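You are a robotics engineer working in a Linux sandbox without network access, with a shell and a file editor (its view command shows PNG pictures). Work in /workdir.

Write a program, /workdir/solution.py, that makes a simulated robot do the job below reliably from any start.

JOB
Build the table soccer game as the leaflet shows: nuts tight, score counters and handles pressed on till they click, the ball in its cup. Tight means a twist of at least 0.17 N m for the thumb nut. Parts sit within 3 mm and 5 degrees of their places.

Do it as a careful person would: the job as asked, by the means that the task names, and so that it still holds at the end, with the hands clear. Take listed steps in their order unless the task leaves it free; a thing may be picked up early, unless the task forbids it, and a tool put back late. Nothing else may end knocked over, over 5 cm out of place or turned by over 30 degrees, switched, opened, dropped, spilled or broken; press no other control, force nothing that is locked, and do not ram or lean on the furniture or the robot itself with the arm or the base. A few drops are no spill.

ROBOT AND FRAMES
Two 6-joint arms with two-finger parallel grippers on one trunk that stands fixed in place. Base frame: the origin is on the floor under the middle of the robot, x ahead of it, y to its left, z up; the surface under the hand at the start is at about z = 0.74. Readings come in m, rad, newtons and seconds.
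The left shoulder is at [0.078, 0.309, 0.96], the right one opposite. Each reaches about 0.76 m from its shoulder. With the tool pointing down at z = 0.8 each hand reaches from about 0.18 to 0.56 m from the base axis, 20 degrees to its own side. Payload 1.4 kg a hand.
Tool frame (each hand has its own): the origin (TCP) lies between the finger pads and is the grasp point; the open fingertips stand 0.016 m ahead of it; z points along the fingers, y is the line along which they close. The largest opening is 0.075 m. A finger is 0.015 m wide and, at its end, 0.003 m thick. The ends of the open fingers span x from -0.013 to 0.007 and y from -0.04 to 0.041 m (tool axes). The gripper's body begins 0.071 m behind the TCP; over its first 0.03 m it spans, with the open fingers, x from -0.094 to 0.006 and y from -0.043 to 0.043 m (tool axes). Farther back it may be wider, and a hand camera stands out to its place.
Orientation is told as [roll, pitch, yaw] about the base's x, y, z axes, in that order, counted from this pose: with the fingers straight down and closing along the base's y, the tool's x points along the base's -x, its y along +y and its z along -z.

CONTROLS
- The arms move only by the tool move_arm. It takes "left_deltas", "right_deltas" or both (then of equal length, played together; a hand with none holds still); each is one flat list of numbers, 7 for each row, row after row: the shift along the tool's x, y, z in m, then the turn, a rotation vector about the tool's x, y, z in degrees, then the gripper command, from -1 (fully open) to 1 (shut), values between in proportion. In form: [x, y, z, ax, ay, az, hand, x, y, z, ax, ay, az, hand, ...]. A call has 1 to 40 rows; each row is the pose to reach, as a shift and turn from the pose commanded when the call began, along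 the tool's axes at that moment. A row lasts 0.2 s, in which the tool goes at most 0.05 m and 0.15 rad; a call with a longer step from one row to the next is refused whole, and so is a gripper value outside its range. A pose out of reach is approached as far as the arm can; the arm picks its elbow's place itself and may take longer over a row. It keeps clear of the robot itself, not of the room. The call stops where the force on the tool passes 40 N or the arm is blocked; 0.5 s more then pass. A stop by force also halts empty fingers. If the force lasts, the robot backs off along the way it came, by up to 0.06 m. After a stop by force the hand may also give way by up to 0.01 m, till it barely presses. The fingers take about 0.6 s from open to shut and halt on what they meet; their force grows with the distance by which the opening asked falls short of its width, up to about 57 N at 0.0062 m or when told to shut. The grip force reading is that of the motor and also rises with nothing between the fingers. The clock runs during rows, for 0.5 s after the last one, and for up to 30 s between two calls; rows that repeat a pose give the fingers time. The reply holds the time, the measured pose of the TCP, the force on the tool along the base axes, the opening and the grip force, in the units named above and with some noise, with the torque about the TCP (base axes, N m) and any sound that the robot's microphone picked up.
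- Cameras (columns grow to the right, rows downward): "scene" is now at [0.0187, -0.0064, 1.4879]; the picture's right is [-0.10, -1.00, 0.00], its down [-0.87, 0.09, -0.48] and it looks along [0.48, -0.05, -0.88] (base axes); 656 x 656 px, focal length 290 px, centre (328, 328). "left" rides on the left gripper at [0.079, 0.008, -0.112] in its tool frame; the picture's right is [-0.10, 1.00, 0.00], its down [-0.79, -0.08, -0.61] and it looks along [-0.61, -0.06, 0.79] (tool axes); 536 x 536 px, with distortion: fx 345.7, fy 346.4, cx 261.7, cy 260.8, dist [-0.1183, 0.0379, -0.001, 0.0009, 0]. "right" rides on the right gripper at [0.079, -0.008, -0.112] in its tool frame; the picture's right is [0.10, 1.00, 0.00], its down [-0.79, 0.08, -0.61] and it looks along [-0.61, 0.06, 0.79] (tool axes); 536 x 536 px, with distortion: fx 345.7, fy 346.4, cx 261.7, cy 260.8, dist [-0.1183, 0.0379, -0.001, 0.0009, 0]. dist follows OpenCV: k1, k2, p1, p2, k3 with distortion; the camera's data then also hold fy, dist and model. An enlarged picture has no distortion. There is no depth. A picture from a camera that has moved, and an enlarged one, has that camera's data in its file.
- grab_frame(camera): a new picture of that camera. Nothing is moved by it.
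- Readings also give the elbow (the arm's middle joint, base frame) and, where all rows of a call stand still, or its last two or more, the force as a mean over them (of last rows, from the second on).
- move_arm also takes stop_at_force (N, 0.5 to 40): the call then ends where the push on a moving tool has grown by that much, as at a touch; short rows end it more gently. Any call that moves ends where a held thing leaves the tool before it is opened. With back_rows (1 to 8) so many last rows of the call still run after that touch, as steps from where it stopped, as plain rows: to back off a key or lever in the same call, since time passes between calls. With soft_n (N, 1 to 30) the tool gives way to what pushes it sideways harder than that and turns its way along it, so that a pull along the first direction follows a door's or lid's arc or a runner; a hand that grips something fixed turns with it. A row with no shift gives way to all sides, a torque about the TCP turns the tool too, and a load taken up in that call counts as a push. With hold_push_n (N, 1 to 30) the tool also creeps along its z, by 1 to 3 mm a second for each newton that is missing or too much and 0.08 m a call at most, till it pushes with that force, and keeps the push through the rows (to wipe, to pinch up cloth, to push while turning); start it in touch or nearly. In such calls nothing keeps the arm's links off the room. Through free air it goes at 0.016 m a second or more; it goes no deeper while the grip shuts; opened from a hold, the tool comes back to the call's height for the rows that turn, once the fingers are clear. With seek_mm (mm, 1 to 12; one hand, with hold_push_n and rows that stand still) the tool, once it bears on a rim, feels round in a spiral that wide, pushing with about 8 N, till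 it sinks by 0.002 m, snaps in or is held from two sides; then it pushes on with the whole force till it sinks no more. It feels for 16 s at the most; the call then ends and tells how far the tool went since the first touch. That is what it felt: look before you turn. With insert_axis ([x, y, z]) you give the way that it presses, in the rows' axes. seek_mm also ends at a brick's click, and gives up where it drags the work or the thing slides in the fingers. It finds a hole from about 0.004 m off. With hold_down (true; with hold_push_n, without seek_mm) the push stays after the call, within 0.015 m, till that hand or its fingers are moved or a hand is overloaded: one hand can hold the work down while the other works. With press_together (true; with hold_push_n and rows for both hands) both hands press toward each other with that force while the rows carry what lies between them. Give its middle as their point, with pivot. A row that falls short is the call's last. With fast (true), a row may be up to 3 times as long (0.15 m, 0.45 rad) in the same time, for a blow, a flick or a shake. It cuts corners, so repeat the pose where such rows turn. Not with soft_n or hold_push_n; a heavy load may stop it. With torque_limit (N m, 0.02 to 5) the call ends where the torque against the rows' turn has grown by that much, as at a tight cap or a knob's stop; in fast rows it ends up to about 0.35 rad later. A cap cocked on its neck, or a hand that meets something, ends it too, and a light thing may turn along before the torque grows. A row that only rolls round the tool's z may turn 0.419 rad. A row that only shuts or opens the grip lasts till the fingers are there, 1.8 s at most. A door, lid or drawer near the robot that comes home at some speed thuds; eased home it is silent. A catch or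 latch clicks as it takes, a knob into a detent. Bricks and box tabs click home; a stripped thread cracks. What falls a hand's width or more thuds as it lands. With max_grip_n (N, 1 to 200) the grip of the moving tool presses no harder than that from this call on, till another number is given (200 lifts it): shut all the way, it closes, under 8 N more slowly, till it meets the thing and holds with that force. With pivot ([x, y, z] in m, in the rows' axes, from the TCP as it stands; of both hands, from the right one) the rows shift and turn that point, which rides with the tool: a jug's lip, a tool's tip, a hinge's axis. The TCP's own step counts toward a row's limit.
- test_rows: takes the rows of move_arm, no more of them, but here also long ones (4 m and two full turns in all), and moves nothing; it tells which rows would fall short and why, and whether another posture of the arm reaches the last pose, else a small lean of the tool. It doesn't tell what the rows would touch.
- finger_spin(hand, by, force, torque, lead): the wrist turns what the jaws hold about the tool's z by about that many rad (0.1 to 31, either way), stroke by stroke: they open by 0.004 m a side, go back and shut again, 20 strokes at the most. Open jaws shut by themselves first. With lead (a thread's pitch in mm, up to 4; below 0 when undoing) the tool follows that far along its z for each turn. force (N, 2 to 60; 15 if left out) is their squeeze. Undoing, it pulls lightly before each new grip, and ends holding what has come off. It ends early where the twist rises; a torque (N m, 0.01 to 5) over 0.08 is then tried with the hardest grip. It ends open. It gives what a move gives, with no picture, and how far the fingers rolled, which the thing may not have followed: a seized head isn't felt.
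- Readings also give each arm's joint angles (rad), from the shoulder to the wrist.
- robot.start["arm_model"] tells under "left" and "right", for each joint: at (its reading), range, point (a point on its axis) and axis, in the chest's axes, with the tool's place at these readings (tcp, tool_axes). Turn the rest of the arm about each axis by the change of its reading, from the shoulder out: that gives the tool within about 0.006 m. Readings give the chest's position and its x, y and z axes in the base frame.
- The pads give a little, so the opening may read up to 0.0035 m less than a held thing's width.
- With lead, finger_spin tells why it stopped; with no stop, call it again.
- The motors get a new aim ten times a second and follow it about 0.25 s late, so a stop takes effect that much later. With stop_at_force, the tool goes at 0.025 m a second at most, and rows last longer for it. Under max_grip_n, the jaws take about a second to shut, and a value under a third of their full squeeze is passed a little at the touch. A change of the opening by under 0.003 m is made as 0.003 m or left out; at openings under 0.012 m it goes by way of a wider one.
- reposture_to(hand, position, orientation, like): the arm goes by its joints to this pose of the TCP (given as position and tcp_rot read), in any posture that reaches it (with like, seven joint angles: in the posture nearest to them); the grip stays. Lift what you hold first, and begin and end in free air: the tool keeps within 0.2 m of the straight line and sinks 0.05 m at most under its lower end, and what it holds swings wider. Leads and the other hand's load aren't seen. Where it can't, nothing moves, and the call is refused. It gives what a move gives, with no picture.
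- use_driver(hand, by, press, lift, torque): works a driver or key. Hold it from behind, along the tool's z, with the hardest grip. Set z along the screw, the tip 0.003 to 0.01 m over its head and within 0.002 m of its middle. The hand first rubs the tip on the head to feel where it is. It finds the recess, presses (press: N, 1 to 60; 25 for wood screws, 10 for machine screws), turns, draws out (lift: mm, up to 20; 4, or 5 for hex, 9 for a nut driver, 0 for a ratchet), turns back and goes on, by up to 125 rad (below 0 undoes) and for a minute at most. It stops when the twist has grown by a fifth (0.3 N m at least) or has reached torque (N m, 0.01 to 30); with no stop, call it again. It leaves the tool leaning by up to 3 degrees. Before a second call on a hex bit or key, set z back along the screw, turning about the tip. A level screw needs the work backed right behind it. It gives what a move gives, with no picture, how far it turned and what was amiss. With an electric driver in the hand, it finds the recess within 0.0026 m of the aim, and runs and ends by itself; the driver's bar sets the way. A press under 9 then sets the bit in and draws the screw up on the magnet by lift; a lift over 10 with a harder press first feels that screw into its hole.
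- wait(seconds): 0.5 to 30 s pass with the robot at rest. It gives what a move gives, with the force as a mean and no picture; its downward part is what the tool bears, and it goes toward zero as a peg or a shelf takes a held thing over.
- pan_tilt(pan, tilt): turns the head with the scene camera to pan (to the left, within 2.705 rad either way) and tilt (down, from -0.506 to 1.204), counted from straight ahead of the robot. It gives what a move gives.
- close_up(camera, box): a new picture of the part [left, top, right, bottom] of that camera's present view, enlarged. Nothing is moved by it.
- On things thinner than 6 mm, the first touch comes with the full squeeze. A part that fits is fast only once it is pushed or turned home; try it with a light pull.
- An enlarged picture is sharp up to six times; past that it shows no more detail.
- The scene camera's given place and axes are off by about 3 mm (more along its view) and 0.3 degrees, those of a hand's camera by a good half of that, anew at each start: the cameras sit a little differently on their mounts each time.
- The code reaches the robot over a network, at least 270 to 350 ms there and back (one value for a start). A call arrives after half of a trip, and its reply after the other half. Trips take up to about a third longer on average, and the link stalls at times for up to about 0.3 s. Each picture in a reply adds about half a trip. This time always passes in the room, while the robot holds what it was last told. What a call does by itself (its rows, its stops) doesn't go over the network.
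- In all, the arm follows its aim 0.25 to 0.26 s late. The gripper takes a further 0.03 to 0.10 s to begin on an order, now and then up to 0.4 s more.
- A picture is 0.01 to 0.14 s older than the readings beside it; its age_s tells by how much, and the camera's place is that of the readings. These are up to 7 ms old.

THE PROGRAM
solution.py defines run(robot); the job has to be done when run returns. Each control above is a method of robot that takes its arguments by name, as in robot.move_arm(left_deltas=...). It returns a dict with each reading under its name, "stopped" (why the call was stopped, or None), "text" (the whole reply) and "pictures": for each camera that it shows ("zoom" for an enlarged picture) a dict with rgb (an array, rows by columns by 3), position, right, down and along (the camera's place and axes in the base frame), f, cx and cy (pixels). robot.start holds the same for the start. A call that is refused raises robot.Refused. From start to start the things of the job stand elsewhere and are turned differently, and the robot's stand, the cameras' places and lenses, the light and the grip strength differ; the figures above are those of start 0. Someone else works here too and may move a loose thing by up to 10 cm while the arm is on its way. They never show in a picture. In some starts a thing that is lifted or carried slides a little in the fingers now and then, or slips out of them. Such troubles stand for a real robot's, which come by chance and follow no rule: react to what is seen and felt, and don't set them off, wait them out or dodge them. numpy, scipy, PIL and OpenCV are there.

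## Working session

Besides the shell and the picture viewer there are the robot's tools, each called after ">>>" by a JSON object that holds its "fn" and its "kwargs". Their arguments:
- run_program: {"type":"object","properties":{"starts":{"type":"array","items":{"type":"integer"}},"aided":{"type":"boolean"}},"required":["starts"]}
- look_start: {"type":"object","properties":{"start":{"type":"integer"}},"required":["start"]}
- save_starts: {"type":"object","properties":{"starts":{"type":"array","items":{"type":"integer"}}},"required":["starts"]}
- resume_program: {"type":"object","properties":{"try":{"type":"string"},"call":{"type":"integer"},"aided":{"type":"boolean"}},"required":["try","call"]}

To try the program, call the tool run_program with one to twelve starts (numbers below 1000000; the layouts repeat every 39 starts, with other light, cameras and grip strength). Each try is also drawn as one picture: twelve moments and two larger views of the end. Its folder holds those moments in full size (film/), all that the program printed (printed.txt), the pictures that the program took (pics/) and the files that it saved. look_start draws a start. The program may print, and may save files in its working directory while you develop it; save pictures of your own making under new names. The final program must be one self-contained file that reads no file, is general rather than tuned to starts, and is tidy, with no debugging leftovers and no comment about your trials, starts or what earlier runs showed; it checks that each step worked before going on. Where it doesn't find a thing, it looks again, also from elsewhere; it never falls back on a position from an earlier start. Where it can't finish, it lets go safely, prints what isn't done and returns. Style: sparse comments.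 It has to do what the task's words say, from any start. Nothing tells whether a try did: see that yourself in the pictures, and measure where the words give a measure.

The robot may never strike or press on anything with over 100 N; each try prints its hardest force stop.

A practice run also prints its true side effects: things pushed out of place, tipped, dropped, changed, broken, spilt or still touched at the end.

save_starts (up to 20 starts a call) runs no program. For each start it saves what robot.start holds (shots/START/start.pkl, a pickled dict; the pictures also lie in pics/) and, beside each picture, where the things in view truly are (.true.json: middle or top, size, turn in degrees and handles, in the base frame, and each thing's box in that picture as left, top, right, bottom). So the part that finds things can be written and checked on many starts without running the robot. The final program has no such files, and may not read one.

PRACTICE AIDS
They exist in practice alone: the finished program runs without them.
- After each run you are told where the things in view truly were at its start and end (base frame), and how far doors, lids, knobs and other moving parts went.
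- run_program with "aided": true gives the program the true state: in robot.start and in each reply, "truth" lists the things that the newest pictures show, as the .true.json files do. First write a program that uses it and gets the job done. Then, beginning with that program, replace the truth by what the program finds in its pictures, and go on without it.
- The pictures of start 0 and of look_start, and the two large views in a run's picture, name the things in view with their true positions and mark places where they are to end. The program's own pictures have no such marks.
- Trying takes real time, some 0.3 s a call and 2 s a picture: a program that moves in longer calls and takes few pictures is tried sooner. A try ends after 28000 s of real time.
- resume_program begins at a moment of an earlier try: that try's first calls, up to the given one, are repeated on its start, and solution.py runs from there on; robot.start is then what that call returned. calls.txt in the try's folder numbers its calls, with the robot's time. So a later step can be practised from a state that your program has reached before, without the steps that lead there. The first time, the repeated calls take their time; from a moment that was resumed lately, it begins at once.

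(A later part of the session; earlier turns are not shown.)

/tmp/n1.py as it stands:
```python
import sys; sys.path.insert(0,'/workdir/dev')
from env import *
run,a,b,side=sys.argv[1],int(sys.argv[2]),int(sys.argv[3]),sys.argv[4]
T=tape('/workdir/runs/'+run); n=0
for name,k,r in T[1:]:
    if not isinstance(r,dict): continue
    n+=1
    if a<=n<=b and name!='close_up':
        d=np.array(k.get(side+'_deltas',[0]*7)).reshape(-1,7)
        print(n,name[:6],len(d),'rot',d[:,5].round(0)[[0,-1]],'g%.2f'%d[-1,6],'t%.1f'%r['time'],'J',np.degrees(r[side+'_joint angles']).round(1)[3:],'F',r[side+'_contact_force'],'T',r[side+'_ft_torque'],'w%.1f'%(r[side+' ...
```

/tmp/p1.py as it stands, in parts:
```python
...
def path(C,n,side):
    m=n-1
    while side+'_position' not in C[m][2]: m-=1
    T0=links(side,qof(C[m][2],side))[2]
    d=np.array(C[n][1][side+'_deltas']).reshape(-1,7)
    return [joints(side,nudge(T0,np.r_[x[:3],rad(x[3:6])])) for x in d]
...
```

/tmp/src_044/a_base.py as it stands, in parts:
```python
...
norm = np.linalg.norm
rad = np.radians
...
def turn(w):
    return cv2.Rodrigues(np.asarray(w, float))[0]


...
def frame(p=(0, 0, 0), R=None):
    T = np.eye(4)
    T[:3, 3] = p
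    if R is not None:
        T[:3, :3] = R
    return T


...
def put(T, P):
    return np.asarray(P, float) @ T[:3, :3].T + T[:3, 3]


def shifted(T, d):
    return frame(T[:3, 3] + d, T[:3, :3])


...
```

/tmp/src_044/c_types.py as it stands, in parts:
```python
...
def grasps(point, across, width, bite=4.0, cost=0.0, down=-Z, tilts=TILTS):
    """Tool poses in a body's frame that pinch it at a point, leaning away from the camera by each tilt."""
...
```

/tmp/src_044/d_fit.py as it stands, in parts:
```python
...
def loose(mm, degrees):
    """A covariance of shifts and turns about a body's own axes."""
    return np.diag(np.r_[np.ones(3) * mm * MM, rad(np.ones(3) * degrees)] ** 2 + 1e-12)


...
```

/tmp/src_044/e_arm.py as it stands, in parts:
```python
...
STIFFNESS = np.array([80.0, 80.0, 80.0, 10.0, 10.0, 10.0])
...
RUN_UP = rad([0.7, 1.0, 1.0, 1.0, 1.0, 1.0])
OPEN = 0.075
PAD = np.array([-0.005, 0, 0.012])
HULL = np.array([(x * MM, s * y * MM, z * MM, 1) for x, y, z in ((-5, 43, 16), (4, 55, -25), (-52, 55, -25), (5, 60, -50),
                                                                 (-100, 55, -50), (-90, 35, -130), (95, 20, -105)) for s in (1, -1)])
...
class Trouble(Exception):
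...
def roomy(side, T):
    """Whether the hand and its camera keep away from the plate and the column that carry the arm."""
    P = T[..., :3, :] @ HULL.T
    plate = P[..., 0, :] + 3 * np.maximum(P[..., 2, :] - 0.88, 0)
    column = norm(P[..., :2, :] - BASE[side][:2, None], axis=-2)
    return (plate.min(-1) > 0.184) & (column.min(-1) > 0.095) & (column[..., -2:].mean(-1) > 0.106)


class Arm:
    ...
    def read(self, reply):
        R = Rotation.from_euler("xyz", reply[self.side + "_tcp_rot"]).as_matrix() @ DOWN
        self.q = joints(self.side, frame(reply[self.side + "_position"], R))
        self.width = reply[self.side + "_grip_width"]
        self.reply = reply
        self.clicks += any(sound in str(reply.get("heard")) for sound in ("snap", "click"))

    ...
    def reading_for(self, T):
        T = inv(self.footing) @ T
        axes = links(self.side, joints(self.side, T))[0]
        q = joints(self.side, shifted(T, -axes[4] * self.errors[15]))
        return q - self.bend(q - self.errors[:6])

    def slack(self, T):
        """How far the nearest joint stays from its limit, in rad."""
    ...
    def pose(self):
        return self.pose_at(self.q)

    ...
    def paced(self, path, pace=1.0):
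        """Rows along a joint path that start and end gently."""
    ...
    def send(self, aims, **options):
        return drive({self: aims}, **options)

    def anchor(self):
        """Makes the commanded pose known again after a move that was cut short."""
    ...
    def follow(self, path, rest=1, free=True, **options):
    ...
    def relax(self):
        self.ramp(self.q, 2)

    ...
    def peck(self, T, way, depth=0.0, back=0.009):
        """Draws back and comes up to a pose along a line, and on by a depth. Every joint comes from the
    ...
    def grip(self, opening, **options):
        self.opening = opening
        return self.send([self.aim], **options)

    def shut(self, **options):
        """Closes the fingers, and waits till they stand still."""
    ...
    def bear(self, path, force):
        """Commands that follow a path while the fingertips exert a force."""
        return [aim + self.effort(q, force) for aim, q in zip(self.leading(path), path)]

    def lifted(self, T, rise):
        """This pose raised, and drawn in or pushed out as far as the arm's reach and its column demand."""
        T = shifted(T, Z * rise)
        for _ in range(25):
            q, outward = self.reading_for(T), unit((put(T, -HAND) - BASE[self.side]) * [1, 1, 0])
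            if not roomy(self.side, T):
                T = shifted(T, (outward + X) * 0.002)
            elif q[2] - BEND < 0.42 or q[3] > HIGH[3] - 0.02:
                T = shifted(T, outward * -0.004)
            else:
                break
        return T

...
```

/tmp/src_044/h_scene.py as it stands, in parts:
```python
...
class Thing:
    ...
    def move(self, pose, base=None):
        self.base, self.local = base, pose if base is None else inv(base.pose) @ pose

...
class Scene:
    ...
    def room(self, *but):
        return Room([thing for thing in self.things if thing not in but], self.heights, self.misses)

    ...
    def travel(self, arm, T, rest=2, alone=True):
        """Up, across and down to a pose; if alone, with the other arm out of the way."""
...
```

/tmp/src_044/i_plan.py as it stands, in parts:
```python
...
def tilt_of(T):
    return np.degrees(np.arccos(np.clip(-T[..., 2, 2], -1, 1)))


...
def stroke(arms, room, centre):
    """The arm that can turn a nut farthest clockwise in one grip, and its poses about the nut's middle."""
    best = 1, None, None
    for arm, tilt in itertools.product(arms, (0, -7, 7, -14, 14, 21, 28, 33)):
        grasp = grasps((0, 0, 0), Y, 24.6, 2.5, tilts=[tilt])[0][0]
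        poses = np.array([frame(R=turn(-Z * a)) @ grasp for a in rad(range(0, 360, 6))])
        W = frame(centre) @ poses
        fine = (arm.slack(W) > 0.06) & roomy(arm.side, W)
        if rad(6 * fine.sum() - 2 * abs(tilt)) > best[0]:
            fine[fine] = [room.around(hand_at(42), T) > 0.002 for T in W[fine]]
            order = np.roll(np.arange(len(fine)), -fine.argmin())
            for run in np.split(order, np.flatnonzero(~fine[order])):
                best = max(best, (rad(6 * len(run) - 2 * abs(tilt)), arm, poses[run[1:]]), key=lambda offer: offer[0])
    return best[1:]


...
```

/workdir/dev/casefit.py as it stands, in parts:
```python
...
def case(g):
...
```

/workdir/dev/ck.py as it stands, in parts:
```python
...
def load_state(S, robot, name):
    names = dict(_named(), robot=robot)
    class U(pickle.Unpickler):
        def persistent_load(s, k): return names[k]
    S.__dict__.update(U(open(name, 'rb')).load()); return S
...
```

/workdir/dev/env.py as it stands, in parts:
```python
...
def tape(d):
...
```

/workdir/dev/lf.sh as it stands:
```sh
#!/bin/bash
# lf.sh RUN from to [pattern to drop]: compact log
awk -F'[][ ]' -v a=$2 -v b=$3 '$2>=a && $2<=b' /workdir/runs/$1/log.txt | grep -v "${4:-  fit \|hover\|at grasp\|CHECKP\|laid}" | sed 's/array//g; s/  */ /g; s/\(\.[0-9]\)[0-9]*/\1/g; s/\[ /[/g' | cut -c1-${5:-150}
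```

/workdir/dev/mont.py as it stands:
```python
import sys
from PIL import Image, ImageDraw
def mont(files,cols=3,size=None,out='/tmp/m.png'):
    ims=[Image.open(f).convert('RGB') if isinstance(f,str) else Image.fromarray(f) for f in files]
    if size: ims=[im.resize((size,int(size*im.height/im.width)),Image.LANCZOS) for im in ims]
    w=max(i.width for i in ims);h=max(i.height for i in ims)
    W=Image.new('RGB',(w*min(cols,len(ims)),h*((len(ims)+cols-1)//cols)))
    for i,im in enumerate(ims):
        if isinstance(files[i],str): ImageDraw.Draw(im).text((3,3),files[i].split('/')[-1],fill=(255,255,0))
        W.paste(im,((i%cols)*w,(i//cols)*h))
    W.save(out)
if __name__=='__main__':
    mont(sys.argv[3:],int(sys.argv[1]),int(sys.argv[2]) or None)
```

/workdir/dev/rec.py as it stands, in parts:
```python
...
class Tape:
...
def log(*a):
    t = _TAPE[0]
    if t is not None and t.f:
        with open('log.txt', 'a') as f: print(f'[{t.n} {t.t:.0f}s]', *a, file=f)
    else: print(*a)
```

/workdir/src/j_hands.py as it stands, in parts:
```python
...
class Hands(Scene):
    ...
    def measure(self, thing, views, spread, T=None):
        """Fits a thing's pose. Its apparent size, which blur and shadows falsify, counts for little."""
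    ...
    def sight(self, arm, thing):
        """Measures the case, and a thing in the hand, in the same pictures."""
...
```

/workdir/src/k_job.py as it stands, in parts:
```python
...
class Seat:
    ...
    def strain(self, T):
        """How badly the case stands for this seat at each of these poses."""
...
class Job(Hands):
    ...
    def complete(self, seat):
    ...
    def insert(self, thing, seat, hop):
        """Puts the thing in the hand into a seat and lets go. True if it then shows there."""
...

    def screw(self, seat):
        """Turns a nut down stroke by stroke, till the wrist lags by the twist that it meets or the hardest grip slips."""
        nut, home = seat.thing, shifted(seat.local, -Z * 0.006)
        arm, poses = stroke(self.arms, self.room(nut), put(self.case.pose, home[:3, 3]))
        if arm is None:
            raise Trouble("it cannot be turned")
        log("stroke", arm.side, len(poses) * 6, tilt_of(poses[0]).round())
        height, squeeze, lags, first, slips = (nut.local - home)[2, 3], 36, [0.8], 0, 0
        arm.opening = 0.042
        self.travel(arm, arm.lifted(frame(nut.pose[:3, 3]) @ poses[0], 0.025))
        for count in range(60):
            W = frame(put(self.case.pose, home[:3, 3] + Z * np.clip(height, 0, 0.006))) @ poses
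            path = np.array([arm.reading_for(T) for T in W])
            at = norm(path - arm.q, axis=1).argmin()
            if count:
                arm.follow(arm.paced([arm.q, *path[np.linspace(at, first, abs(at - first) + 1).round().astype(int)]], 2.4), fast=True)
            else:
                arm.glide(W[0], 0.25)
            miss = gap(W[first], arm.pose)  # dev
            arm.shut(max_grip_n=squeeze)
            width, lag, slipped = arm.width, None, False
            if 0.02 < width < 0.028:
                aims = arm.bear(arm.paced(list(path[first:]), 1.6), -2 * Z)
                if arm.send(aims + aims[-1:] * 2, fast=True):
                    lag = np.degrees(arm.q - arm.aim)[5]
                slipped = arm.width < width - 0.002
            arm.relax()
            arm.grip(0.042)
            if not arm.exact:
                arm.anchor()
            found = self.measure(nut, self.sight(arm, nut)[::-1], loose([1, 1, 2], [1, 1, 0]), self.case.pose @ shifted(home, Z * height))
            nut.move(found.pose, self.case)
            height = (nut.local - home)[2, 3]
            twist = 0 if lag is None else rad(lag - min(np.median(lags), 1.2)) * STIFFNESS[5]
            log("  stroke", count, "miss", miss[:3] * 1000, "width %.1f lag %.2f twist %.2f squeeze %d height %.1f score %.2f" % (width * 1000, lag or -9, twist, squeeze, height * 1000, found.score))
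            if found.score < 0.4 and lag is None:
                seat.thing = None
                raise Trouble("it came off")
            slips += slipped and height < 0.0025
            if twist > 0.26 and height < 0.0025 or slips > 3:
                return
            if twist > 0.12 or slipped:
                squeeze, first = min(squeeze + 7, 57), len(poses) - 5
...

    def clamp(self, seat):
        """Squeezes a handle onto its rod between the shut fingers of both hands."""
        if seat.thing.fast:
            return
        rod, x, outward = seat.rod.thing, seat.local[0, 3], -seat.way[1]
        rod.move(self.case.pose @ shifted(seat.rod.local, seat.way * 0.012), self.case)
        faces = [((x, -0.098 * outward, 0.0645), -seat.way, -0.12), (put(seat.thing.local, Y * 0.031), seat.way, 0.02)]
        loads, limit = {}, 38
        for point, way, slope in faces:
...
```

```bash
cd /workdir; dev/lf.sh 044_start23 879 991 "hover" 150 | grep -v "fit case" | tail -22; python3 /tmp/n1.py 044_start23 960 991 right | cut -c1-170
```

```text
[928 2003s] fit thumb nut [0.4 0.1 -0.6 -0.7 0.3 0. ] 0.7 = 0.5 0.9 57
[928 2003s] stroke 5 miss [-2.1 -0.4 4.8] width 23.9 lag 0.5 twist -0.0 squeeze 36 height 3.1 score 0.7
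[936 2020s] fit thumb nut [0.3 0.1 -0.6 -0.6 0.4 -0. ] 0.7 = 0.4 0.9 54
[936 2020s] stroke 6 miss [-0.7 -0.3 5.6] width 23.2 lag 0.8 twist 0.0 squeeze 36 height 2.5 score 0.7
[944 2036s] fit thumb nut [0.4 0.1 -0.6 -0.7 0.2 0. ] 0.7 = 0.4 0.9 53
[944 2036s] stroke 7 miss [-0.4 -0.6 3.3] width 24.0 lag 0.6 twist 0.0 squeeze 36 height 1.9 score 0.7
[952 2053s] fit thumb nut [0.3 0.1 -0.7 -0.7 -0.0 -0. ] 0.7 = 0.5 0.9 47
[952 2053s] stroke 8 miss [-2. -2.2 4.4] width 23.2 lag 0.7 twist 0.0 squeeze 36 height 1.2 score 0.7
[956 2065s] STOPPED move_arm stopped in row 16 (right hand): the held thing left the tool; the commanded pose is now the measured one
[961 2068s] fit thumb nut [-0.4 -0.3 -0.3 -0.1 -0.8 -0. ] 0.7 = 0.6 0.9 68
[961 2068s] stroke 9 miss [-3.0 -1.4 3.7 ] width 23.9 lag -9.0 twist 0.0 squeeze 36 height 0.9 score 0.7
[969 2077s] fit thumb nut [0.0 0.1 0.0 -0.1 -0.3 -0. ] 0.6 = 0.4 0.9 54
[969 2077s] stroke 10 miss [-18.8 -3.6 2.2] width 0.0 lag -9.0 twist 0.0 squeeze 43 height 0.9 score 0.6
[976 2085s] fit thumb nut [0.1 0.2 -0.0 0.0 -0.3 -0. ] 0.7 = 0.4 0.9 51
[976 2085s] stroke 11 miss [-18.5 -2.0 3.8] width 0.0 lag -9.0 twist 0.0 squeeze 43 height 0.9 score 0.7
[983 2092s] fit thumb nut [0.1 0.2 -0.0 0.0 -0.3 -0. ] 0.7 = 0.5 0.9 51
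[983 2092s] stroke 12 miss [-17.6 -1.0 2.5] width 0.0 lag -9.0 twist 0.0 squeeze 43 height 0.8 score 0.7
[991 2102s] fit thumb nut [0.3 0.0 -0.0 -0.6 -0.2 -0. ] 0.8 = 0.6 0.9 43
[991 2102s] stroke 13 miss [0.9 -0.5 -4.0] width 23.5 lag 2.1 twist 0.2 squeeze 43 height 0.8 score 0.8
[991 2102s] DONE thumb nut
[991 2102s] CHECKPOINT 991
[991 2102s] tow thumb nut right [210.4 -11.3 768.1] 21.0 [113.7 126.3 0. ]
962 move_a 7 rot [ 4. 62.] g-0.12 t2071.5 J [68.5 58.4 91.1 87.9] F [3.6, -2.5, 0.6] T [-0.02, 0.02, 0.08] w40.6 0.5  
963 move_a 1 rot [0. 0.] g1.00 t2072.6 J [68.8 58.5 91.4 88.1] F [-2.6, -3.5, -0.4] T [0.07, -0.02, 0.01] w10.3 2.6  
964 move_a 1 rot [0. 0.] g1.00 t2073.6 J [68.7 57.8 91.4 88.3] F [4.0, -1.1, 0.2] T [-0.04, 0.01, 0.01] w0.0 39.5  
965 move_a 1 rot [0. 0.] g1.00 t2074.6 J [68.7 57.8 91.4 88.3] F [4.2, -0.3, 0.1] T [-0.01, 0.01, 0.02] w0.0 38.6  
966 move_a 2 rot [0. 1.] g1.00 t2075.8 J [68.8 57.7 91.8 88.3] F [1.8, 0.1, 0.2] T [0.0, -0.02, 0.0] w0.0 39.2  
967 move_a 1 rot [0. 0.] g-0.12 t2077.2 J [69.2 57.6 91.9 88.3] F [0.8, -0.5, -0.2] T [-0.01, 0.03, -0.01] w42.4 0.0  
970 move_a 3 rot [-1. -1.] g-0.12 t2079.6 J [70.  57.2 91.1 88.4] F [5.1, -1.7, 0.5] T [-0.06, 0.03, 0.08] w42.4 0.1  
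971 move_a 1 rot [0. 0.] g1.00 t2081.4 J [70.5 56.2 91.4 88.7] F [-0.9, -1.8, 0.0] T [-0.01, -0.02, -0.01] w0.0 29.3  
972 move_a 1 rot [0. 0.] g1.00 t2082.4 J [70.5 56.2 91.4 88.7] F [1.1, -0.1, 0.6] T [-0.04, -0.03, 0.0] w0.0 29.2  
973 move_a 2 rot [0. 1.] g1.00 t2083.6 J [70.4 56.  91.8 88.9] F [1.4, 0.1, -0.1] T [0.02, 0.01, -0.03] w0.0 29.8  
974 move_a 1 rot [0. 0.] g-0.12 t2085.0 J [70.4 56.2 91.7 88.8] F [1.7, -0.1, -0.2] T [-0.03, 0.0, 0.0] w41.6 0.0  
977 move_a 3 rot [-1. -2.] g-0.12 t2087.5 J [69.9 57.2 91.  88.4] F [-0.1, -3.9, 0.4] T [-0.02, -0.04, 0.09] w41.8 0.4  
978 move_a 1 rot [1. 1.] g1.00 t2089.1 J [69.7 56.9 91.3 88.5] F [-1.5, -1.2, -0.4] T [0.03, -0.01, -0.03] w0.0 13.0  
979 move_a 1 rot [0. 0.] g1.00 t2090.1 J [69.7 56.8 91.2 88.5] F [0.4, -1.9, 0.1] T [0.04, -0.02, 0.04] w0.0 11.9  
980 move_a 2 rot [0. 1.] g1.00 t2091.3 J [69.7 56.8 91.5 88.5] F [-1.9, -0.6, -0.1] T [0.01, -0.02, 0.0] w0.0 12.4  
981 move_a 1 rot [0. 0.] g-0.12 t2092.5 J [69.7 57.  91.5 88.5] F [-1.6, -1.2, 0.0] T [0.01, 0.02, -0.01] w41.8 0.0  
984 move_a 3 rot [-1. -1.] g-0.12 t2094.9 J [68.8 58.7 88.2 89.2] F [-2.6, -1.6, 0.5] T [-0.04, -0.03, 0.02] w41.8 0.0  
985 move_a 1 rot [0. 0.] g1.00 t2095.9 J [68.7 58.9 88.3 89.1] F [-1.6, -0.4, 0.5] T [-0.09, 0.09, 0.07] w23.8 30.3  
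986 move_a 1 rot [0. 0.] g1.00 t2096.9 J [68.7 58.8 88.3 89.1] F [0.7, -0.4, 1.7] T [-0.09, 0.18, 0.1] w23.5 40.0  
987 move_a 7 rot [ 4. 24.] g1.00 t2099.1 J [ 76.5  54.3  87.6 111.6] F [1.9, 0.1, 3.5] T [-0.06, -0.02, 0.24] w22.7 35.9  
988 move_a 2 rot [-1. -2.] g1.00 t2100.3 J [ 76.5  54.3  87.4 111.5] F [1.8, -0.6, 1.0] T [-0.02, -0.05, 0.04] w22.7 35.6  
989 move_a 1 rot [0. 0.] g-0.12 t2101.5 J [ 76.5  54.3  87.4 111.5] F [0.1, -0.3, -0.2] T [0.01, -0.03, -0.03] w41.8 0.0  
```

```bash
cd /workdir; ls dev; cat dev/x7.py | head -40; ls runs/044_start26/state* runs/044_start23/state*; cat dev/final.py
```

```text
_cfg.py
ba.py
ba2.py
build.py
cal1.py
cal2.py
casefit.py
casefit2.py
ck.py
det.py
dr.sh
dry.py
e1.py
e2.py
e3.py
e4.py
env.py
faces.py
final.py
fric.py
fv.py
go.py
kin0.py
kinfit.py
kinfit0.py
lay.py
layouts.pkl
lf.sh
lg.sh
mont.py
mosaic.py
p_goal.py
p_rod.py
p_small.py
pfit.py
plot.py
pm.py
rec.py
recal.py
rp.py
sights.pkl
sights.py
sub.py
t.py
t2.py
t3.py
t4.py
t5.py
t6.py
t7.py
tq.py
vm.py
vt.py
x0.py
x1.py
x2.py
x3.py
x4.py
x5.py
x6.py
x7.py
x8.py
def run(robot):
    robot = Tape(robot)
    S = load_state(Job.__new__(Job), robot, '/workdir/runs/' + FROM)
    robot.n = int(FROM[-8:-4])
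    old = {k: [s.thing for s in v] for k, v in S.__dict__.items() if isinstance(v, list) and v and isinstance(v[0], Seat)}
    S.lay_out()
    for k, v in old.items():
        for seat, thing in zip(getattr(S, k), v): seat.thing = thing
    try:
        exec(TODO, dict(globals(), S=S, L=S.left, R=S.right, robot=robot))
    except Exception:
        log(traceback.format_exc()); print(traceback.format_exc()[-600:])
runs/044_start23/state0061.pkl
runs/044_start23/state0087.pkl
runs/044_start23/state0446.pkl
runs/044_start23/state0474.pkl
runs/044_start23/state0499.pkl
runs/044_start23/state0546.pkl
runs/044_start23/state0596.pkl
runs/044_start23/state0623.pkl
runs/044_start23/state0653.pkl
runs/044_start23/state0819.pkl
runs/044_start23/state0991.pkl
runs/044_start23/state1249.pkl
runs/044_start23/state1315.pkl
runs/044_start23/state1349.pkl
runs/044_start23/state1367.pkl
runs/044_start23/state1385.pkl
runs/044_start26/state0065.pkl
runs/044_start26/state0097.pkl
runs/044_start26/state0153.pkl
runs/044_start26/state0203.pkl
runs/044_start26/state0255.pkl
runs/044_start26/state0296.pkl
runs/044_start26/state0324.pkl
runs/044_start26/state0348.pkl
runs/044_start26/state0375.pkl
runs/044_start26/state0506.pkl
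runs/044_start26/state0691.pkl
runs/044_start26/state0794.pkl
runs/044_start26/state0813.pkl
runs/044_start26/state0886.pkl
runs/044_start26/state0964.pkl
runs/044_start26/state1047.pkl
runs/044_start26/state1065.pkl
--- context 8
Real time: ~1 s per sim s early, ~2.2 s late (more contacts); a full job ~100+ min. Files >40MB lost on restart. Run 040 = first full-pipeline batch.
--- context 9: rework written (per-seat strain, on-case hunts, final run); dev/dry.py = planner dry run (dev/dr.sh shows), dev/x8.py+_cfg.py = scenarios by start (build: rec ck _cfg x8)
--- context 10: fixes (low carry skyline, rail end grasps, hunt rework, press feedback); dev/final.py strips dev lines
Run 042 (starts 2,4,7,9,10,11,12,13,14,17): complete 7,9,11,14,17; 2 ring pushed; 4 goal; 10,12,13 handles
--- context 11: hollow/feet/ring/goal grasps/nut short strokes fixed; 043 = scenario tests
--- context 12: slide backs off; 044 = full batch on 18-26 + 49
# final.py: builds solution.py without the dev statements
import ast,glob,sys
src=''.join(open(f).read() for f in sorted(glob.glob('/workdir/src/*.py')))
drop=set()
for n in ast.walk(ast.parse(src)):
    if isinstance(n,ast.Expr) and isinstance(n.value,ast.Call) and getattr(n.value.func,'id','') in ('log','checkpoint'):
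        drop|=set(range(n.lineno,n.end_lineno+1))
lines=[l for i,l in enumerate(src.split('\n'),1) if i not in drop and not l.endswith('# dev')]
src='\n'.join(lines)
import re
src=re.sub(r'\n*(\n# -{20,} [^\n]*\n)',r'\n\n\1',src); src=re.sub(r'\n{4,}','\n\n\n',src).rstrip()+'\n'
tree=ast.parse(src)
for f in ast.walk(tree):
    if isinstance(f,ast.FunctionDef):
        st={n.id for n in ast.walk(f) if isinstance(n,ast.Name) and isinstance(n.ctx,ast.Store)}|{a.arg for a in f.args.args}
        ld={n.id for n in ast.walk(f) if isinstance(n,ast.Name) and isinstance(n.ctx,ast.Load)}
        u=st-ld-{'_','self'}
        if u: print('unused in',f.name,u)
names=[n.id for n in ast.walk(tree) if isinstance(n,ast.Name) and isinstance(n.ctx,ast.Load)]+[n.attr for n in ast.walk(tree) if isinstance(n,ast.Attribute)]
for n in ast.walk(tree):
    if isinstance(n,(ast.FunctionDef,ast.ClassDef)) and n.name not in names and not n.name.startswith('__') and n.name!='run': print('never used',n.name)
for n in tree.body:
    if isinstance(n,ast.Assign):
        for t in ast.walk(n):
            if isinstance(t,ast.Name) and isinstance(t.ctx,ast.Store) and t.id not in names: print('never used',t.id)
open(sys.argv[1] if len(sys.argv)>1 else '/workdir/solution.py','w').write(src)
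print(len(src.splitlines()),'lines, longest',max(map(len,src.splitlines())))
```

```bash
cd /workdir; python3 - <<'E'
s=open('src/k_job.py').read()
a=s.index('    def screw(self, seat):'); b=s.index('    def clamp(self, seat):')
s=s[:a]+'''    def screw(self, seat):
        """Turns a nut down stroke by stroke, till the wrist lags by the twist that it meets or the hardest grip slips."""
        nut, home = seat.thing, shifted(seat.local, -Z * 0.006)
        arm, poses = stroke(self.arms, self.room(nut), put(self.case.pose, home[:3, 3]))
        if arm is None:
            raise Trouble("it cannot be turned")
        log("stroke", arm.side, len(poses) * 6, tilt_of(poses[0]).round())
        height, lags, bias, slips = (nut.local - home)[2, 3], [0.6], np.zeros(3), 0
        arm.opening = 0.042
        self.travel(arm, arm.lifted(frame(nut.pose[:3, 3]) @ poses[0], 0.025))
        for count in range(40):
            W = frame(put(self.case.pose, home[:3, 3] + Z * np.clip(height, 0, 0.006))) @ poses
            if count:
                back = np.array([arm.reading_for(shifted(T, Z * 0.007)) for T in W])
                arm.follow(arm.paced([arm.q, *back[norm(back - arm.q, axis=1).argmin()::-1]], 2.4), rest=0, fast=True)
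            for _ in range(3):
                arm.peck(shifted(W[0], -bias), -Z)
                miss = (arm.pose - W[0])[:3, 3]
                bias += 0.7 * np.clip(miss, -0.004, 0.004)
                if norm(miss) < 0.0018:
                    break
            twist, slipped = arm.twist([arm.reading_for(T) for T in W], -2 * Z * (height > 0.0035), lags)
            found = self.measure(nut, self.sight(arm, nut)[::-1], loose([1, 1, 2], [1, 1, 0]), self.case.pose @ shifted(home, Z * height))
            nut.move(found.pose, self.case)
            height = (nut.local - home)[2, 3]
            log("  stroke", count, "miss", miss * 1000, "twist %.2f slipped %d height %.1f score %.2f" % (twist, slipped, height * 1000, found.score))
            if found.score < 0.4 and slipped:
                seat.thing = None
                raise Trouble("it came off")
            slips += (slipped or twist > 0.17) and height < 0.003
            if twist > TIGHT and height < 0.003 or slips > 5:
                return
        raise Trouble("it does not get tight")

'''+s[b:]
open('src/k_job.py','w').write(s)
s=open('src/e_arm.py').read()
s=s.replace('''    def lifted(self, T, rise):''','''    def twist(self, path, push, lags):
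        """Grips a nut, turns it along a path and lets go. Gives the twist that a firm try met, and whether the grip slipped.

        A nut that runs freely is turned on with a light grip, which gives way before the work would turn.
        """
        self.shut(max_grip_n=57)
        width, twist, held = self.width, 0.0, 0.02 < self.width < 0.028
        for at in range(2, 10 * held, 2):
            aims = self.bear(path[at - 1:at + 1], push)
            held = self.send(aims + aims[-1:] * 2) and self.width > width - 0.002
            lag = np.degrees(self.q - self.aim)[5]
            twist = held * rad(lag - min(np.median(lags), 1.2)) * STIFFNESS[5]
            log("    try", at, "lag %.2f twist %.2f width %.1f" % (lag, twist, self.width * 1000), self.reply[self.side + "_grasp_force"], self.reply[self.side + "_ft_torque"])
            if held and twist < 0.1:
                lags.append(lag)
                self.send([self.aim], max_grip_n=18)
                self.send(self.bear(self.paced(path[at:], 1.6), push), fast=True, torque_limit=0.4)
                log("    run lag %.2f width %.1f" % (np.degrees(self.q - self.aim)[5], self.width * 1000), self.reply[self.side + "_grasp_force"], self.reply[self.side + "_ft_torque"])
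            if not 0.1 <= twist <= TIGHT:
                break
        self.relax()
        self.grip(0.042)
        if not self.exact:
            self.anchor()
        return twist, not held

    def lifted(self, T, rise):''')
s=s.replace("OPEN = 0.075\n","OPEN = 0.075\nTIGHT = 0.28\n")
open('src/e_arm.py','w').write(s)
s=open('src/i_plan.py').read()
s=s.replace("grasp = grasps((0, 0, 0), Y, 24.6, 2.5, tilts=[tilt])[0][0]","grasp = grasps((0, 0, 0), Y, 24.6, 1.5, tilts=[tilt])[0][0]")
s=s.replace("fine = (arm.slack(W) > 0.06) & roomy(arm.side, W)\n        if rad(6","fine = (arm.slack(W) > 0.06) & (arm.slack(frame(Z * 0.015) @ W) > 0.02) & roomy(arm.side, W)\n        if rad(6")
open('src/i_plan.py','w').write(s)
E
cat > dev/x9.py <<'E'


def run(robot):
    robot = Tape(robot)
    S = load_state(Job.__new__(Job), robot, '/workdir/runs/' + FROM)
    robot.n = int(FROM[-8:-4])
    S.__dict__.setdefault('ghosts', [])
    try:
        exec(TODO, dict(globals(), S=S, L=S.left, R=S.right, robot=robot))
    except Exception:
        log(traceback.format_exc()); print(traceback.format_exc()[-600:])
E
cat > dev/_c9.py <<'E'

FROM = '044_start26/state0375.pkl'
TODO = '''
S.complete(min(S.steps[4], key=lambda s: s.strain(S.case.pose[None])[0]))
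'''
E
python3 dev/build.py rec ck _c9 x9; sed -n '370,378p' runs/044_start26/calls.txt; dev/lf.sh 044_start26 375 410
```

```text
2558 lines
370 805.2 s move_arm
371 806.6 s move_arm
372 807.8 s move_arm
373 809.6 s move_arm
374 810.0 s close_up
375 810.5 s close_up
376 818.6 s move_arm
377 824.3 s move_arm
378 824.6 s close_up
[375 810s] seated side rail [-0.5 -0.3 -1.9 -0.6 0.4 0.4] 0.8
[375 810s] DONE side rail
[375 810s] route thumb nut 1 hops 2.8 right 50 checks [464.4 -93.2] tilts 7.0 7.0
[375 810s] route thumb nut 1 hops 2.5 right 50 checks [464.4 -93.2] tilts 7.0 7.0
[375 810s] route thumb nut 1 hops 2.2 right 50 checks [464.4 -93.2] tilts 0.0 0.0
[375 810s] route thumb nut 2 hops 8.0 left 172 checks [265. 195.] tilts 45.0 45.0
[381 833s] offer thumb nut [259.1 188.8 746. ] 0 0.6 False
[381 833s] found thumb nut [259.1 188.8 746. ] 0 0.6
[381 833s] route thumb nut 1 hops 2.8 right 50 checks [464.4 -93.2] tilts 7.0 7.0
[381 833s] route thumb nut 1 hops 2.5 right 50 checks [464.4 -93.2] tilts 7.0 7.0
[381 833s] route thumb nut 2 hops 7.5 left 162 checks [280. 120.] tilts 45.0 45.0
[381 833s] route thumb nut 1 hops 2.5 right 50 checks [464.4 -93.2] tilts 7.0 7.0
[392 865s] width 23.8 24.6 [-1.4 2.5 3.1 -0.6 -0.2 -0.1]
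[398 874s] peck 0 sunk -3.1 track [-0.9 0.2 0.0] off [1.7 -1.4 9.1 0.0 0.0 -0.3 ]
[401 879s] peck 0 sunk -2.6 track [-0.2 -0.5 -0.3] off [-0.1 -0.3 8.5 -0.2 0. -0.2]
[404 885s] peck 7 sunk 5.2 track [-0.4 0.4 -4.9] off [-0.0 -0.0 0.7 0.2 0.6 0.2]
[404 885s] slide 0.8 [-0.0 -0.0 0.7 0.2 0.6 0.2]
[409 891s] seated thumb nut [-0.1 -0.1 0.4 -1.4 1.6 2.5] 0.8
[409 891s] stroke right 240 0.0
```

>>> {"fn": "resume_program", "kwargs": {"try": "044_start26", "call": 375}}

```text
start 26: the program ran to its end; ended at 1145 s after 157 calls; force stops 0; side effects: none; picture: runs/045_start26/film.png
truly, at the start (base frame, m): soccer game case middle [0.46, -0.186, 0.781], turned 80.0 degrees; red defense rod middle [0.459, 0.368, 0.776], turned -43.0 degrees; blue attack rod middle [0.437, 0.281, 0.776], turned -52.0 degrees; red attack rod middle [0.47, 0.412, 0.776], turned -52.0 degrees; blue defense rod middle [0.448, 0.325, 0.776], turned -43.0 degrees; goal middle [0.288, -0.39, 0.76], turned 174.0 degrees; side rail middle [0.42, 0.2, 0.746], turned -90.0 degrees; goal middle [0.557, -0.369, 0.76], turned 108.0 degrees; side rail middle [0.465, -0.517, 0.746], turned -92.0 degrees; small ball middle [0.412, -0.342, 0.751], turned 27.0 degrees; rod handle middle [0.249, 0.003, 0.75], turned 172.0 degrees; thumb nut middle [0.624, 0.137, 0.746], turned -24.0 degrees; rod handle middle [0.305, 0.04, 0.75], turned 10.0 degrees; thumb nut middle [0.353, 0.153, 0.746], turned -58.0 degrees; rod handle middle [0.409, 0.053, 0.75], turned 173.0 degrees; thumb nut middle [0.416, 0.13, 0.746], turned 176.0 degrees
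truly, at the end (base frame, m): soccer game case middle [0.368, -0.199, 0.781], turned 108.0 degrees; red defense rod middle [0.467, -0.182, 0.785], turned 18.0 degrees; blue attack rod middle [0.395, -0.174, 0.785], turned -162.0 degrees; red attack rod middle [0.339, -0.223, 0.785], turned -162.0 degrees; blue defense rod middle [0.268, -0.217, 0.785], turned 18.0 degrees; goal middle [0.513, -0.151, 0.774], turned -73.0 degrees; side rail middle [0.339, -0.115, 0.804], turned -72.0 degrees; goal middle [0.22, -0.248, 0.774], turned 108.0 degrees; side rail middle [0.393, -0.283, 0.804], turned -72.0 degrees; rod handle middle [0.249, 0.003, 0.75], turned 172.0 degrees; thumb nut middle [0.624, 0.137, 0.746], turned -24.0 degrees; rod handle middle [0.305, 0.04, 0.75], turned 10.0 degrees; thumb nut middle [0.465, -0.074, 0.816], turned -100.0 degrees; rod handle middle [0.409, 0.053, 0.75], turned 173.0 degrees; thumb nut middle [0.416, 0.13, 0.746], turned 176.0 degrees; rod handle middle [0.469, 0.029, 0.75], turned -8.0 degrees
```

```bash
cd /workdir; dev/lf.sh 045_start26 409 600 "  fit" 170
```

```text
[414 903s] try 2 lag 0.7 twist 0.0 width 23.3 55.0 [0.0, 0.0, 0.0]
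[416 910s] run lag 1.1 width 23.6 17.4 [-0.0, 0.0, 0.0]
[420 913s] stroke 0 miss [0.8 -0.3 1.0] twist 0.0 slipped 0 height 6.2 score 0.8
[425 926s] try 2 lag 0.9 twist 0.0 width 22.9 55.3 [-0.0, 0.0, 0.0]
[427 933s] run lag 0.9 width 23.2 18.5 [0.0, -0.0, 0.0]
[431 936s] stroke 1 miss [-0.1 0.3 0.4] twist 0.0 slipped 0 height 5.6 score 0.8
[436 949s] try 2 lag 0.5 twist -0.0 width 23.8 55.7 [0.0, 0.0, 0.0]
[438 956s] run lag 0.7 width 24.2 18.9 [-0.0, -0.1, -0.0]
[442 958s] stroke 2 miss [-0.2 0.9 -0.1] twist -0.0 slipped 0 height 5.1 score 0.8
[447 972s] try 2 lag 0.7 twist 0.0 width 22.8 54.8 [0.0, -0.0, 0.0]
[449 978s] run lag 0.3 width 23.3 18.7 [-0.0, 0.1, 0.0]
[453 981s] stroke 3 miss [0.2 0.0 0.1] twist 0.0 slipped 0 height 4.4 score 0.8
[458 994s] try 2 lag 0.7 twist 0.0 width 23.9 54.6 [0.2, -0.1, 0.0]
[460 1002s] run lag 0.7 width 24.2 18.6 [-0.1, 0.1, 0.0]
[464 1004s] stroke 4 miss [0.4 0.5 -0.3] twist 0.0 slipped 0 height 3.8 score 0.8
[469 1017s] try 2 lag 0.3 twist -0.0 width 22.8 54.8 [0.1, -0.1, 0.0]
[471 1024s] run lag 0.9 width 23.2 18.2 [-0.0, 0.1, 0.1]
[475 1027s] stroke 5 miss [-0.2 -0.5 -0.4] twist -0.0 slipped 0 height 3.2 score 0.8
[480 1040s] try 2 lag 0.5 twist -0.0 width 23.5 55.0 [0.1, -0.0, 0.0]
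[482 1046s] run lag 0.5 width 23.8 17.6 [-0.0, 0.0, 0.0]
[486 1049s] stroke 6 miss [0.3 -0.4 1.3] twist -0.0 slipped 0 height 2.5 score 0.8
[492 1066s] try 2 lag 0.4 twist -0.0 width 22.8 55.3 [-0.0, 0.0, 0.0]
[494 1073s] run lag 1.0 width 23.2 18.8 [-0.0, 0.0, 0.0]
[498 1076s] stroke 7 miss [-0.0 -0.5 -0.3] twist -0.0 slipped 0 height 1.9 score 0.8
[504 1092s] try 2 lag 0.4 twist -0.0 width 23.8 54.7 [-0.0, 0.0, 0.0]
[506 1099s] run lag 0.8 width 24.0 18.0 [0.0, -0.0, 0.0]
[510 1102s] stroke 8 miss [-0.4 -1.0 -0.8] twist -0.0 slipped 0 height 1.4 score 0.8
[516 1118s] try 2 lag 0.5 twist -0.0 width 22.9 54.5 [0.0, 0.0, 0.0]
[518 1125s] STOPPED move_arm stopped in row 13 (right hand): the held thing left the tool; the commanded pose is now the measured one
[518 1125s] run lag 0.0 width 0.0 42.1 [-0.0, 0.0, 0.0]
[523 1128s] stroke 9 miss [-0.6 -0.7 -0.5] twist -0.0 slipped 0 height 0.8 score 0.8
[528 1141s] try 2 lag 3.1 twist 0.4 width 23.3 54.8 [0.0, 0.0, 0.4]
[532 1144s] stroke 10 miss [-0.8 0.1 -0.3] twist 0.4 slipped 0 height 0.9 score 0.8
[532 1144s] DONE thumb nut
[532 1144s] CHECKPOINT 532
```

```bash
cd /workdir; python3 - <<'E'
s=open('src/e_arm.py').read()
s=s.replace('''                self.send([self.aim], max_grip_n=18)
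                self.send(self.bear(self.paced(path[at:], 1.6), push), fast=True, torque_limit=0.4)
''','''                self.send(self.bear(self.paced(path[at:], 1.6), push), fast=True, max_grip_n=18, torque_limit=0.4)
''')
open('src/e_arm.py','w').write(s)
E
for d in runs/040_start* runs/041_start* runs/042_start* runs/044_start*; do [ -f $d/log.txt ] && echo $(basename $d) $(awk '/CHECKPOINT/{exit} /found/' $d/log.txt | sed 's/\[[0-9]* [0-9]*s\] found //; s/\[ */[/' | awk -F'[][]' '{split($2,a," "); if (a[1]<250) printf "%s(%d,%d) ", $1,a[1],a[2]}'); done; cat dev/tq.py | head -40; ls runs | head -40 | tr '\n' ' '
```

```text
040_start0
040_start1
040_start15
040_start8 thumb nut (245,142)
041_start0
041_start1
041_start15
041_start16
041_start3
041_start5 thumb nut (246,-106)
041_start6
041_start8
042_start10
042_start11 handle (247,-16)
042_start12
042_start13
042_start14
042_start17 red score counter (247,137)
042_start2 handle (247,69)
042_start4
042_start7 thumb nut (232,-140)
042_start9 ball (240,-191)
044_start18
044_start19 ball (204,-207) handle (209,97) handle (247,45) goal (237,-301)
044_start20 thumb nut (239,13) ball (242,-386)
044_start21
044_start22 thumb nut (184,-95) goal (249,-368) thumb nut (164,8) handle (224,8) ball (184,-319)
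044_start23 thumb nut (212,-8)
044_start24
044_start25
044_start26 handle (247,-5)
044_start49
# tq.py RUN from to : print calls
from env import *
T=tape('/workdir/runs/'+sys.argv[1]); a,b=int(sys.argv[2]),int(sys.argv[3])
for i in range(a,min(b+1,len(T))):
    n,k,r=T[i]
    if n=='close_up' or isinstance(r,str): print(i,n); continue
    for s in ('left','right'):
        if s+'_deltas' in k or k.get('hand')==s:
            d=np.reshape(k.get(s+'_deltas',np.zeros(7)),(-1,7))
            print(i,n[:6],s[0],len(d),'t %.1f'%r['time'],'d',d[-1,:3]*1000,d[-1,3:6],'q',np.degrees(np.array(r[s+'_joint angles'])[[0,1,3,4,5,6]]),'p',np.array(r[s+'_position'])*1000,'F',r[s+'_contact_force'],'w',r[s+'_grip_width'],{x:y for x,y in k.items() if 'deltas' not in x and x not in('like','position','orientation')} or '')
002_start1 003_start0 004_start0 005_start0 006_start1 006_start2 006_start3 006_start4 007_start0 009_start5 009_start9 010_start9 011_start9 012_start5 013_start0 013_start10 013_start13 013_start15 013_start16 013_start26 013_start3 013_start6 014_start5 015_start5 016_start0 016_start1 016_start5 016_start8 017_start1 017_start8 018_start1 018_start8 019_start8 020_start8 021_start8 022_start8 023_start8 024_start8 025_start8 026_start8 
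```

```bash
cd /workdir; grep -l "test_rows" runs/*/calls.txt | head; grep -h "out of reach" runs/04[0-4]*/log.txt | sed 's/^\[[0-9]* [0-9]*s\] //' | sed 's/[0-9][0-9.]*/N/g' | sort | uniq -c | sort -rn | head; grep -c "out of reach" runs/04[24]*/log.txt | grep -v ":0"
```

```text
runs/022_start8/calls.txt
     70 ["left hand out of reach, approached as far as the arm can: row N (row N: the arm would meet the robot's body; short by N m and N rad)"]
     27 ["right hand out of reach, approached as far as the arm can: row N (row N: the arm would meet the robot's body; short by N m and N rad)"]
     11 ['right hand out of reach, approached as far as the arm can: row N (row N: joint N at its end (N is at the shoulder); short by N m and N rad)']
      5 ['left hand out of reach, approached as far as the arm can: row N (row N: joint N at its end (N is at the shoulder); short by N m and N rad)']
runs/042_start10/log.txt:2
runs/044_start19/log.txt:39
runs/044_start22/log.txt:34
runs/044_start23/log.txt:25
runs/044_start25/log.txt:4
```

```bash
cd /workdir; grep -l test_rows dev/*.py; cat > /tmp/t1.py <<'E'
import sys; sys.path.insert(0,'/workdir/dev')
from env import *
T=tape('/workdir/runs/022_start8')
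k=[t for t in T if t[0]=='test_rows']; print(len(k))
for t in k[:3]+k[40:43]: print(len(t[1].get('left_deltas',t[1].get('right_deltas')))//7, t[2] if isinstance(t[2],str) else {a:b for a,b in t[2].items() if a!='pictures'})
E
python3 /tmp/t1.py | cut -c1-900; ls runs/022_start8 runs/044_start22 runs/044_start22/film
```

```text
runs/022_start8:
calls.txt
film.png
printed.txt
rec.pkl
solution.py

runs/044_start22:
calls.txt
film
film.png
fits.pkl
log.txt
pics
printed.txt
solution.py
state0068.pkl
state0094.pkl
state0152.pkl
state0237.pkl
state0262.pkl
state0314.pkl
state0370.pkl
state0393.pkl
state0432.pkl
state0540.pkl
state0671.pkl
state0894.pkl
state0954.pkl
state1032.pkl
state1210.pkl
state1272.pkl
tape00.pkl
tape01.pkl
tape02.pkl
tape03.pkl
tape04.pkl
tape05.pkl
tape06.pkl
tape07.pkl
tape08.pkl

runs/044_start22/film:
00_0s.png
01_53s.png
02_142s.png
03_234s.png
04_377s.png
05_722s.png
06_895s.png
07_1235s.png
08_1524s.png
09_1881s.png
10_2578s.png
11_2815s.pngTraceback (most recent call last):
  File "/tmp/t1.py", line 3, in <module>
    T=tape('/workdir/runs/022_start8')
  File "/workdir/dev/env.py", line 13, in tape
    for c,p in out[0][2]['pictures'].items():
               ~~~^^^
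IndexError: list index out of range
```

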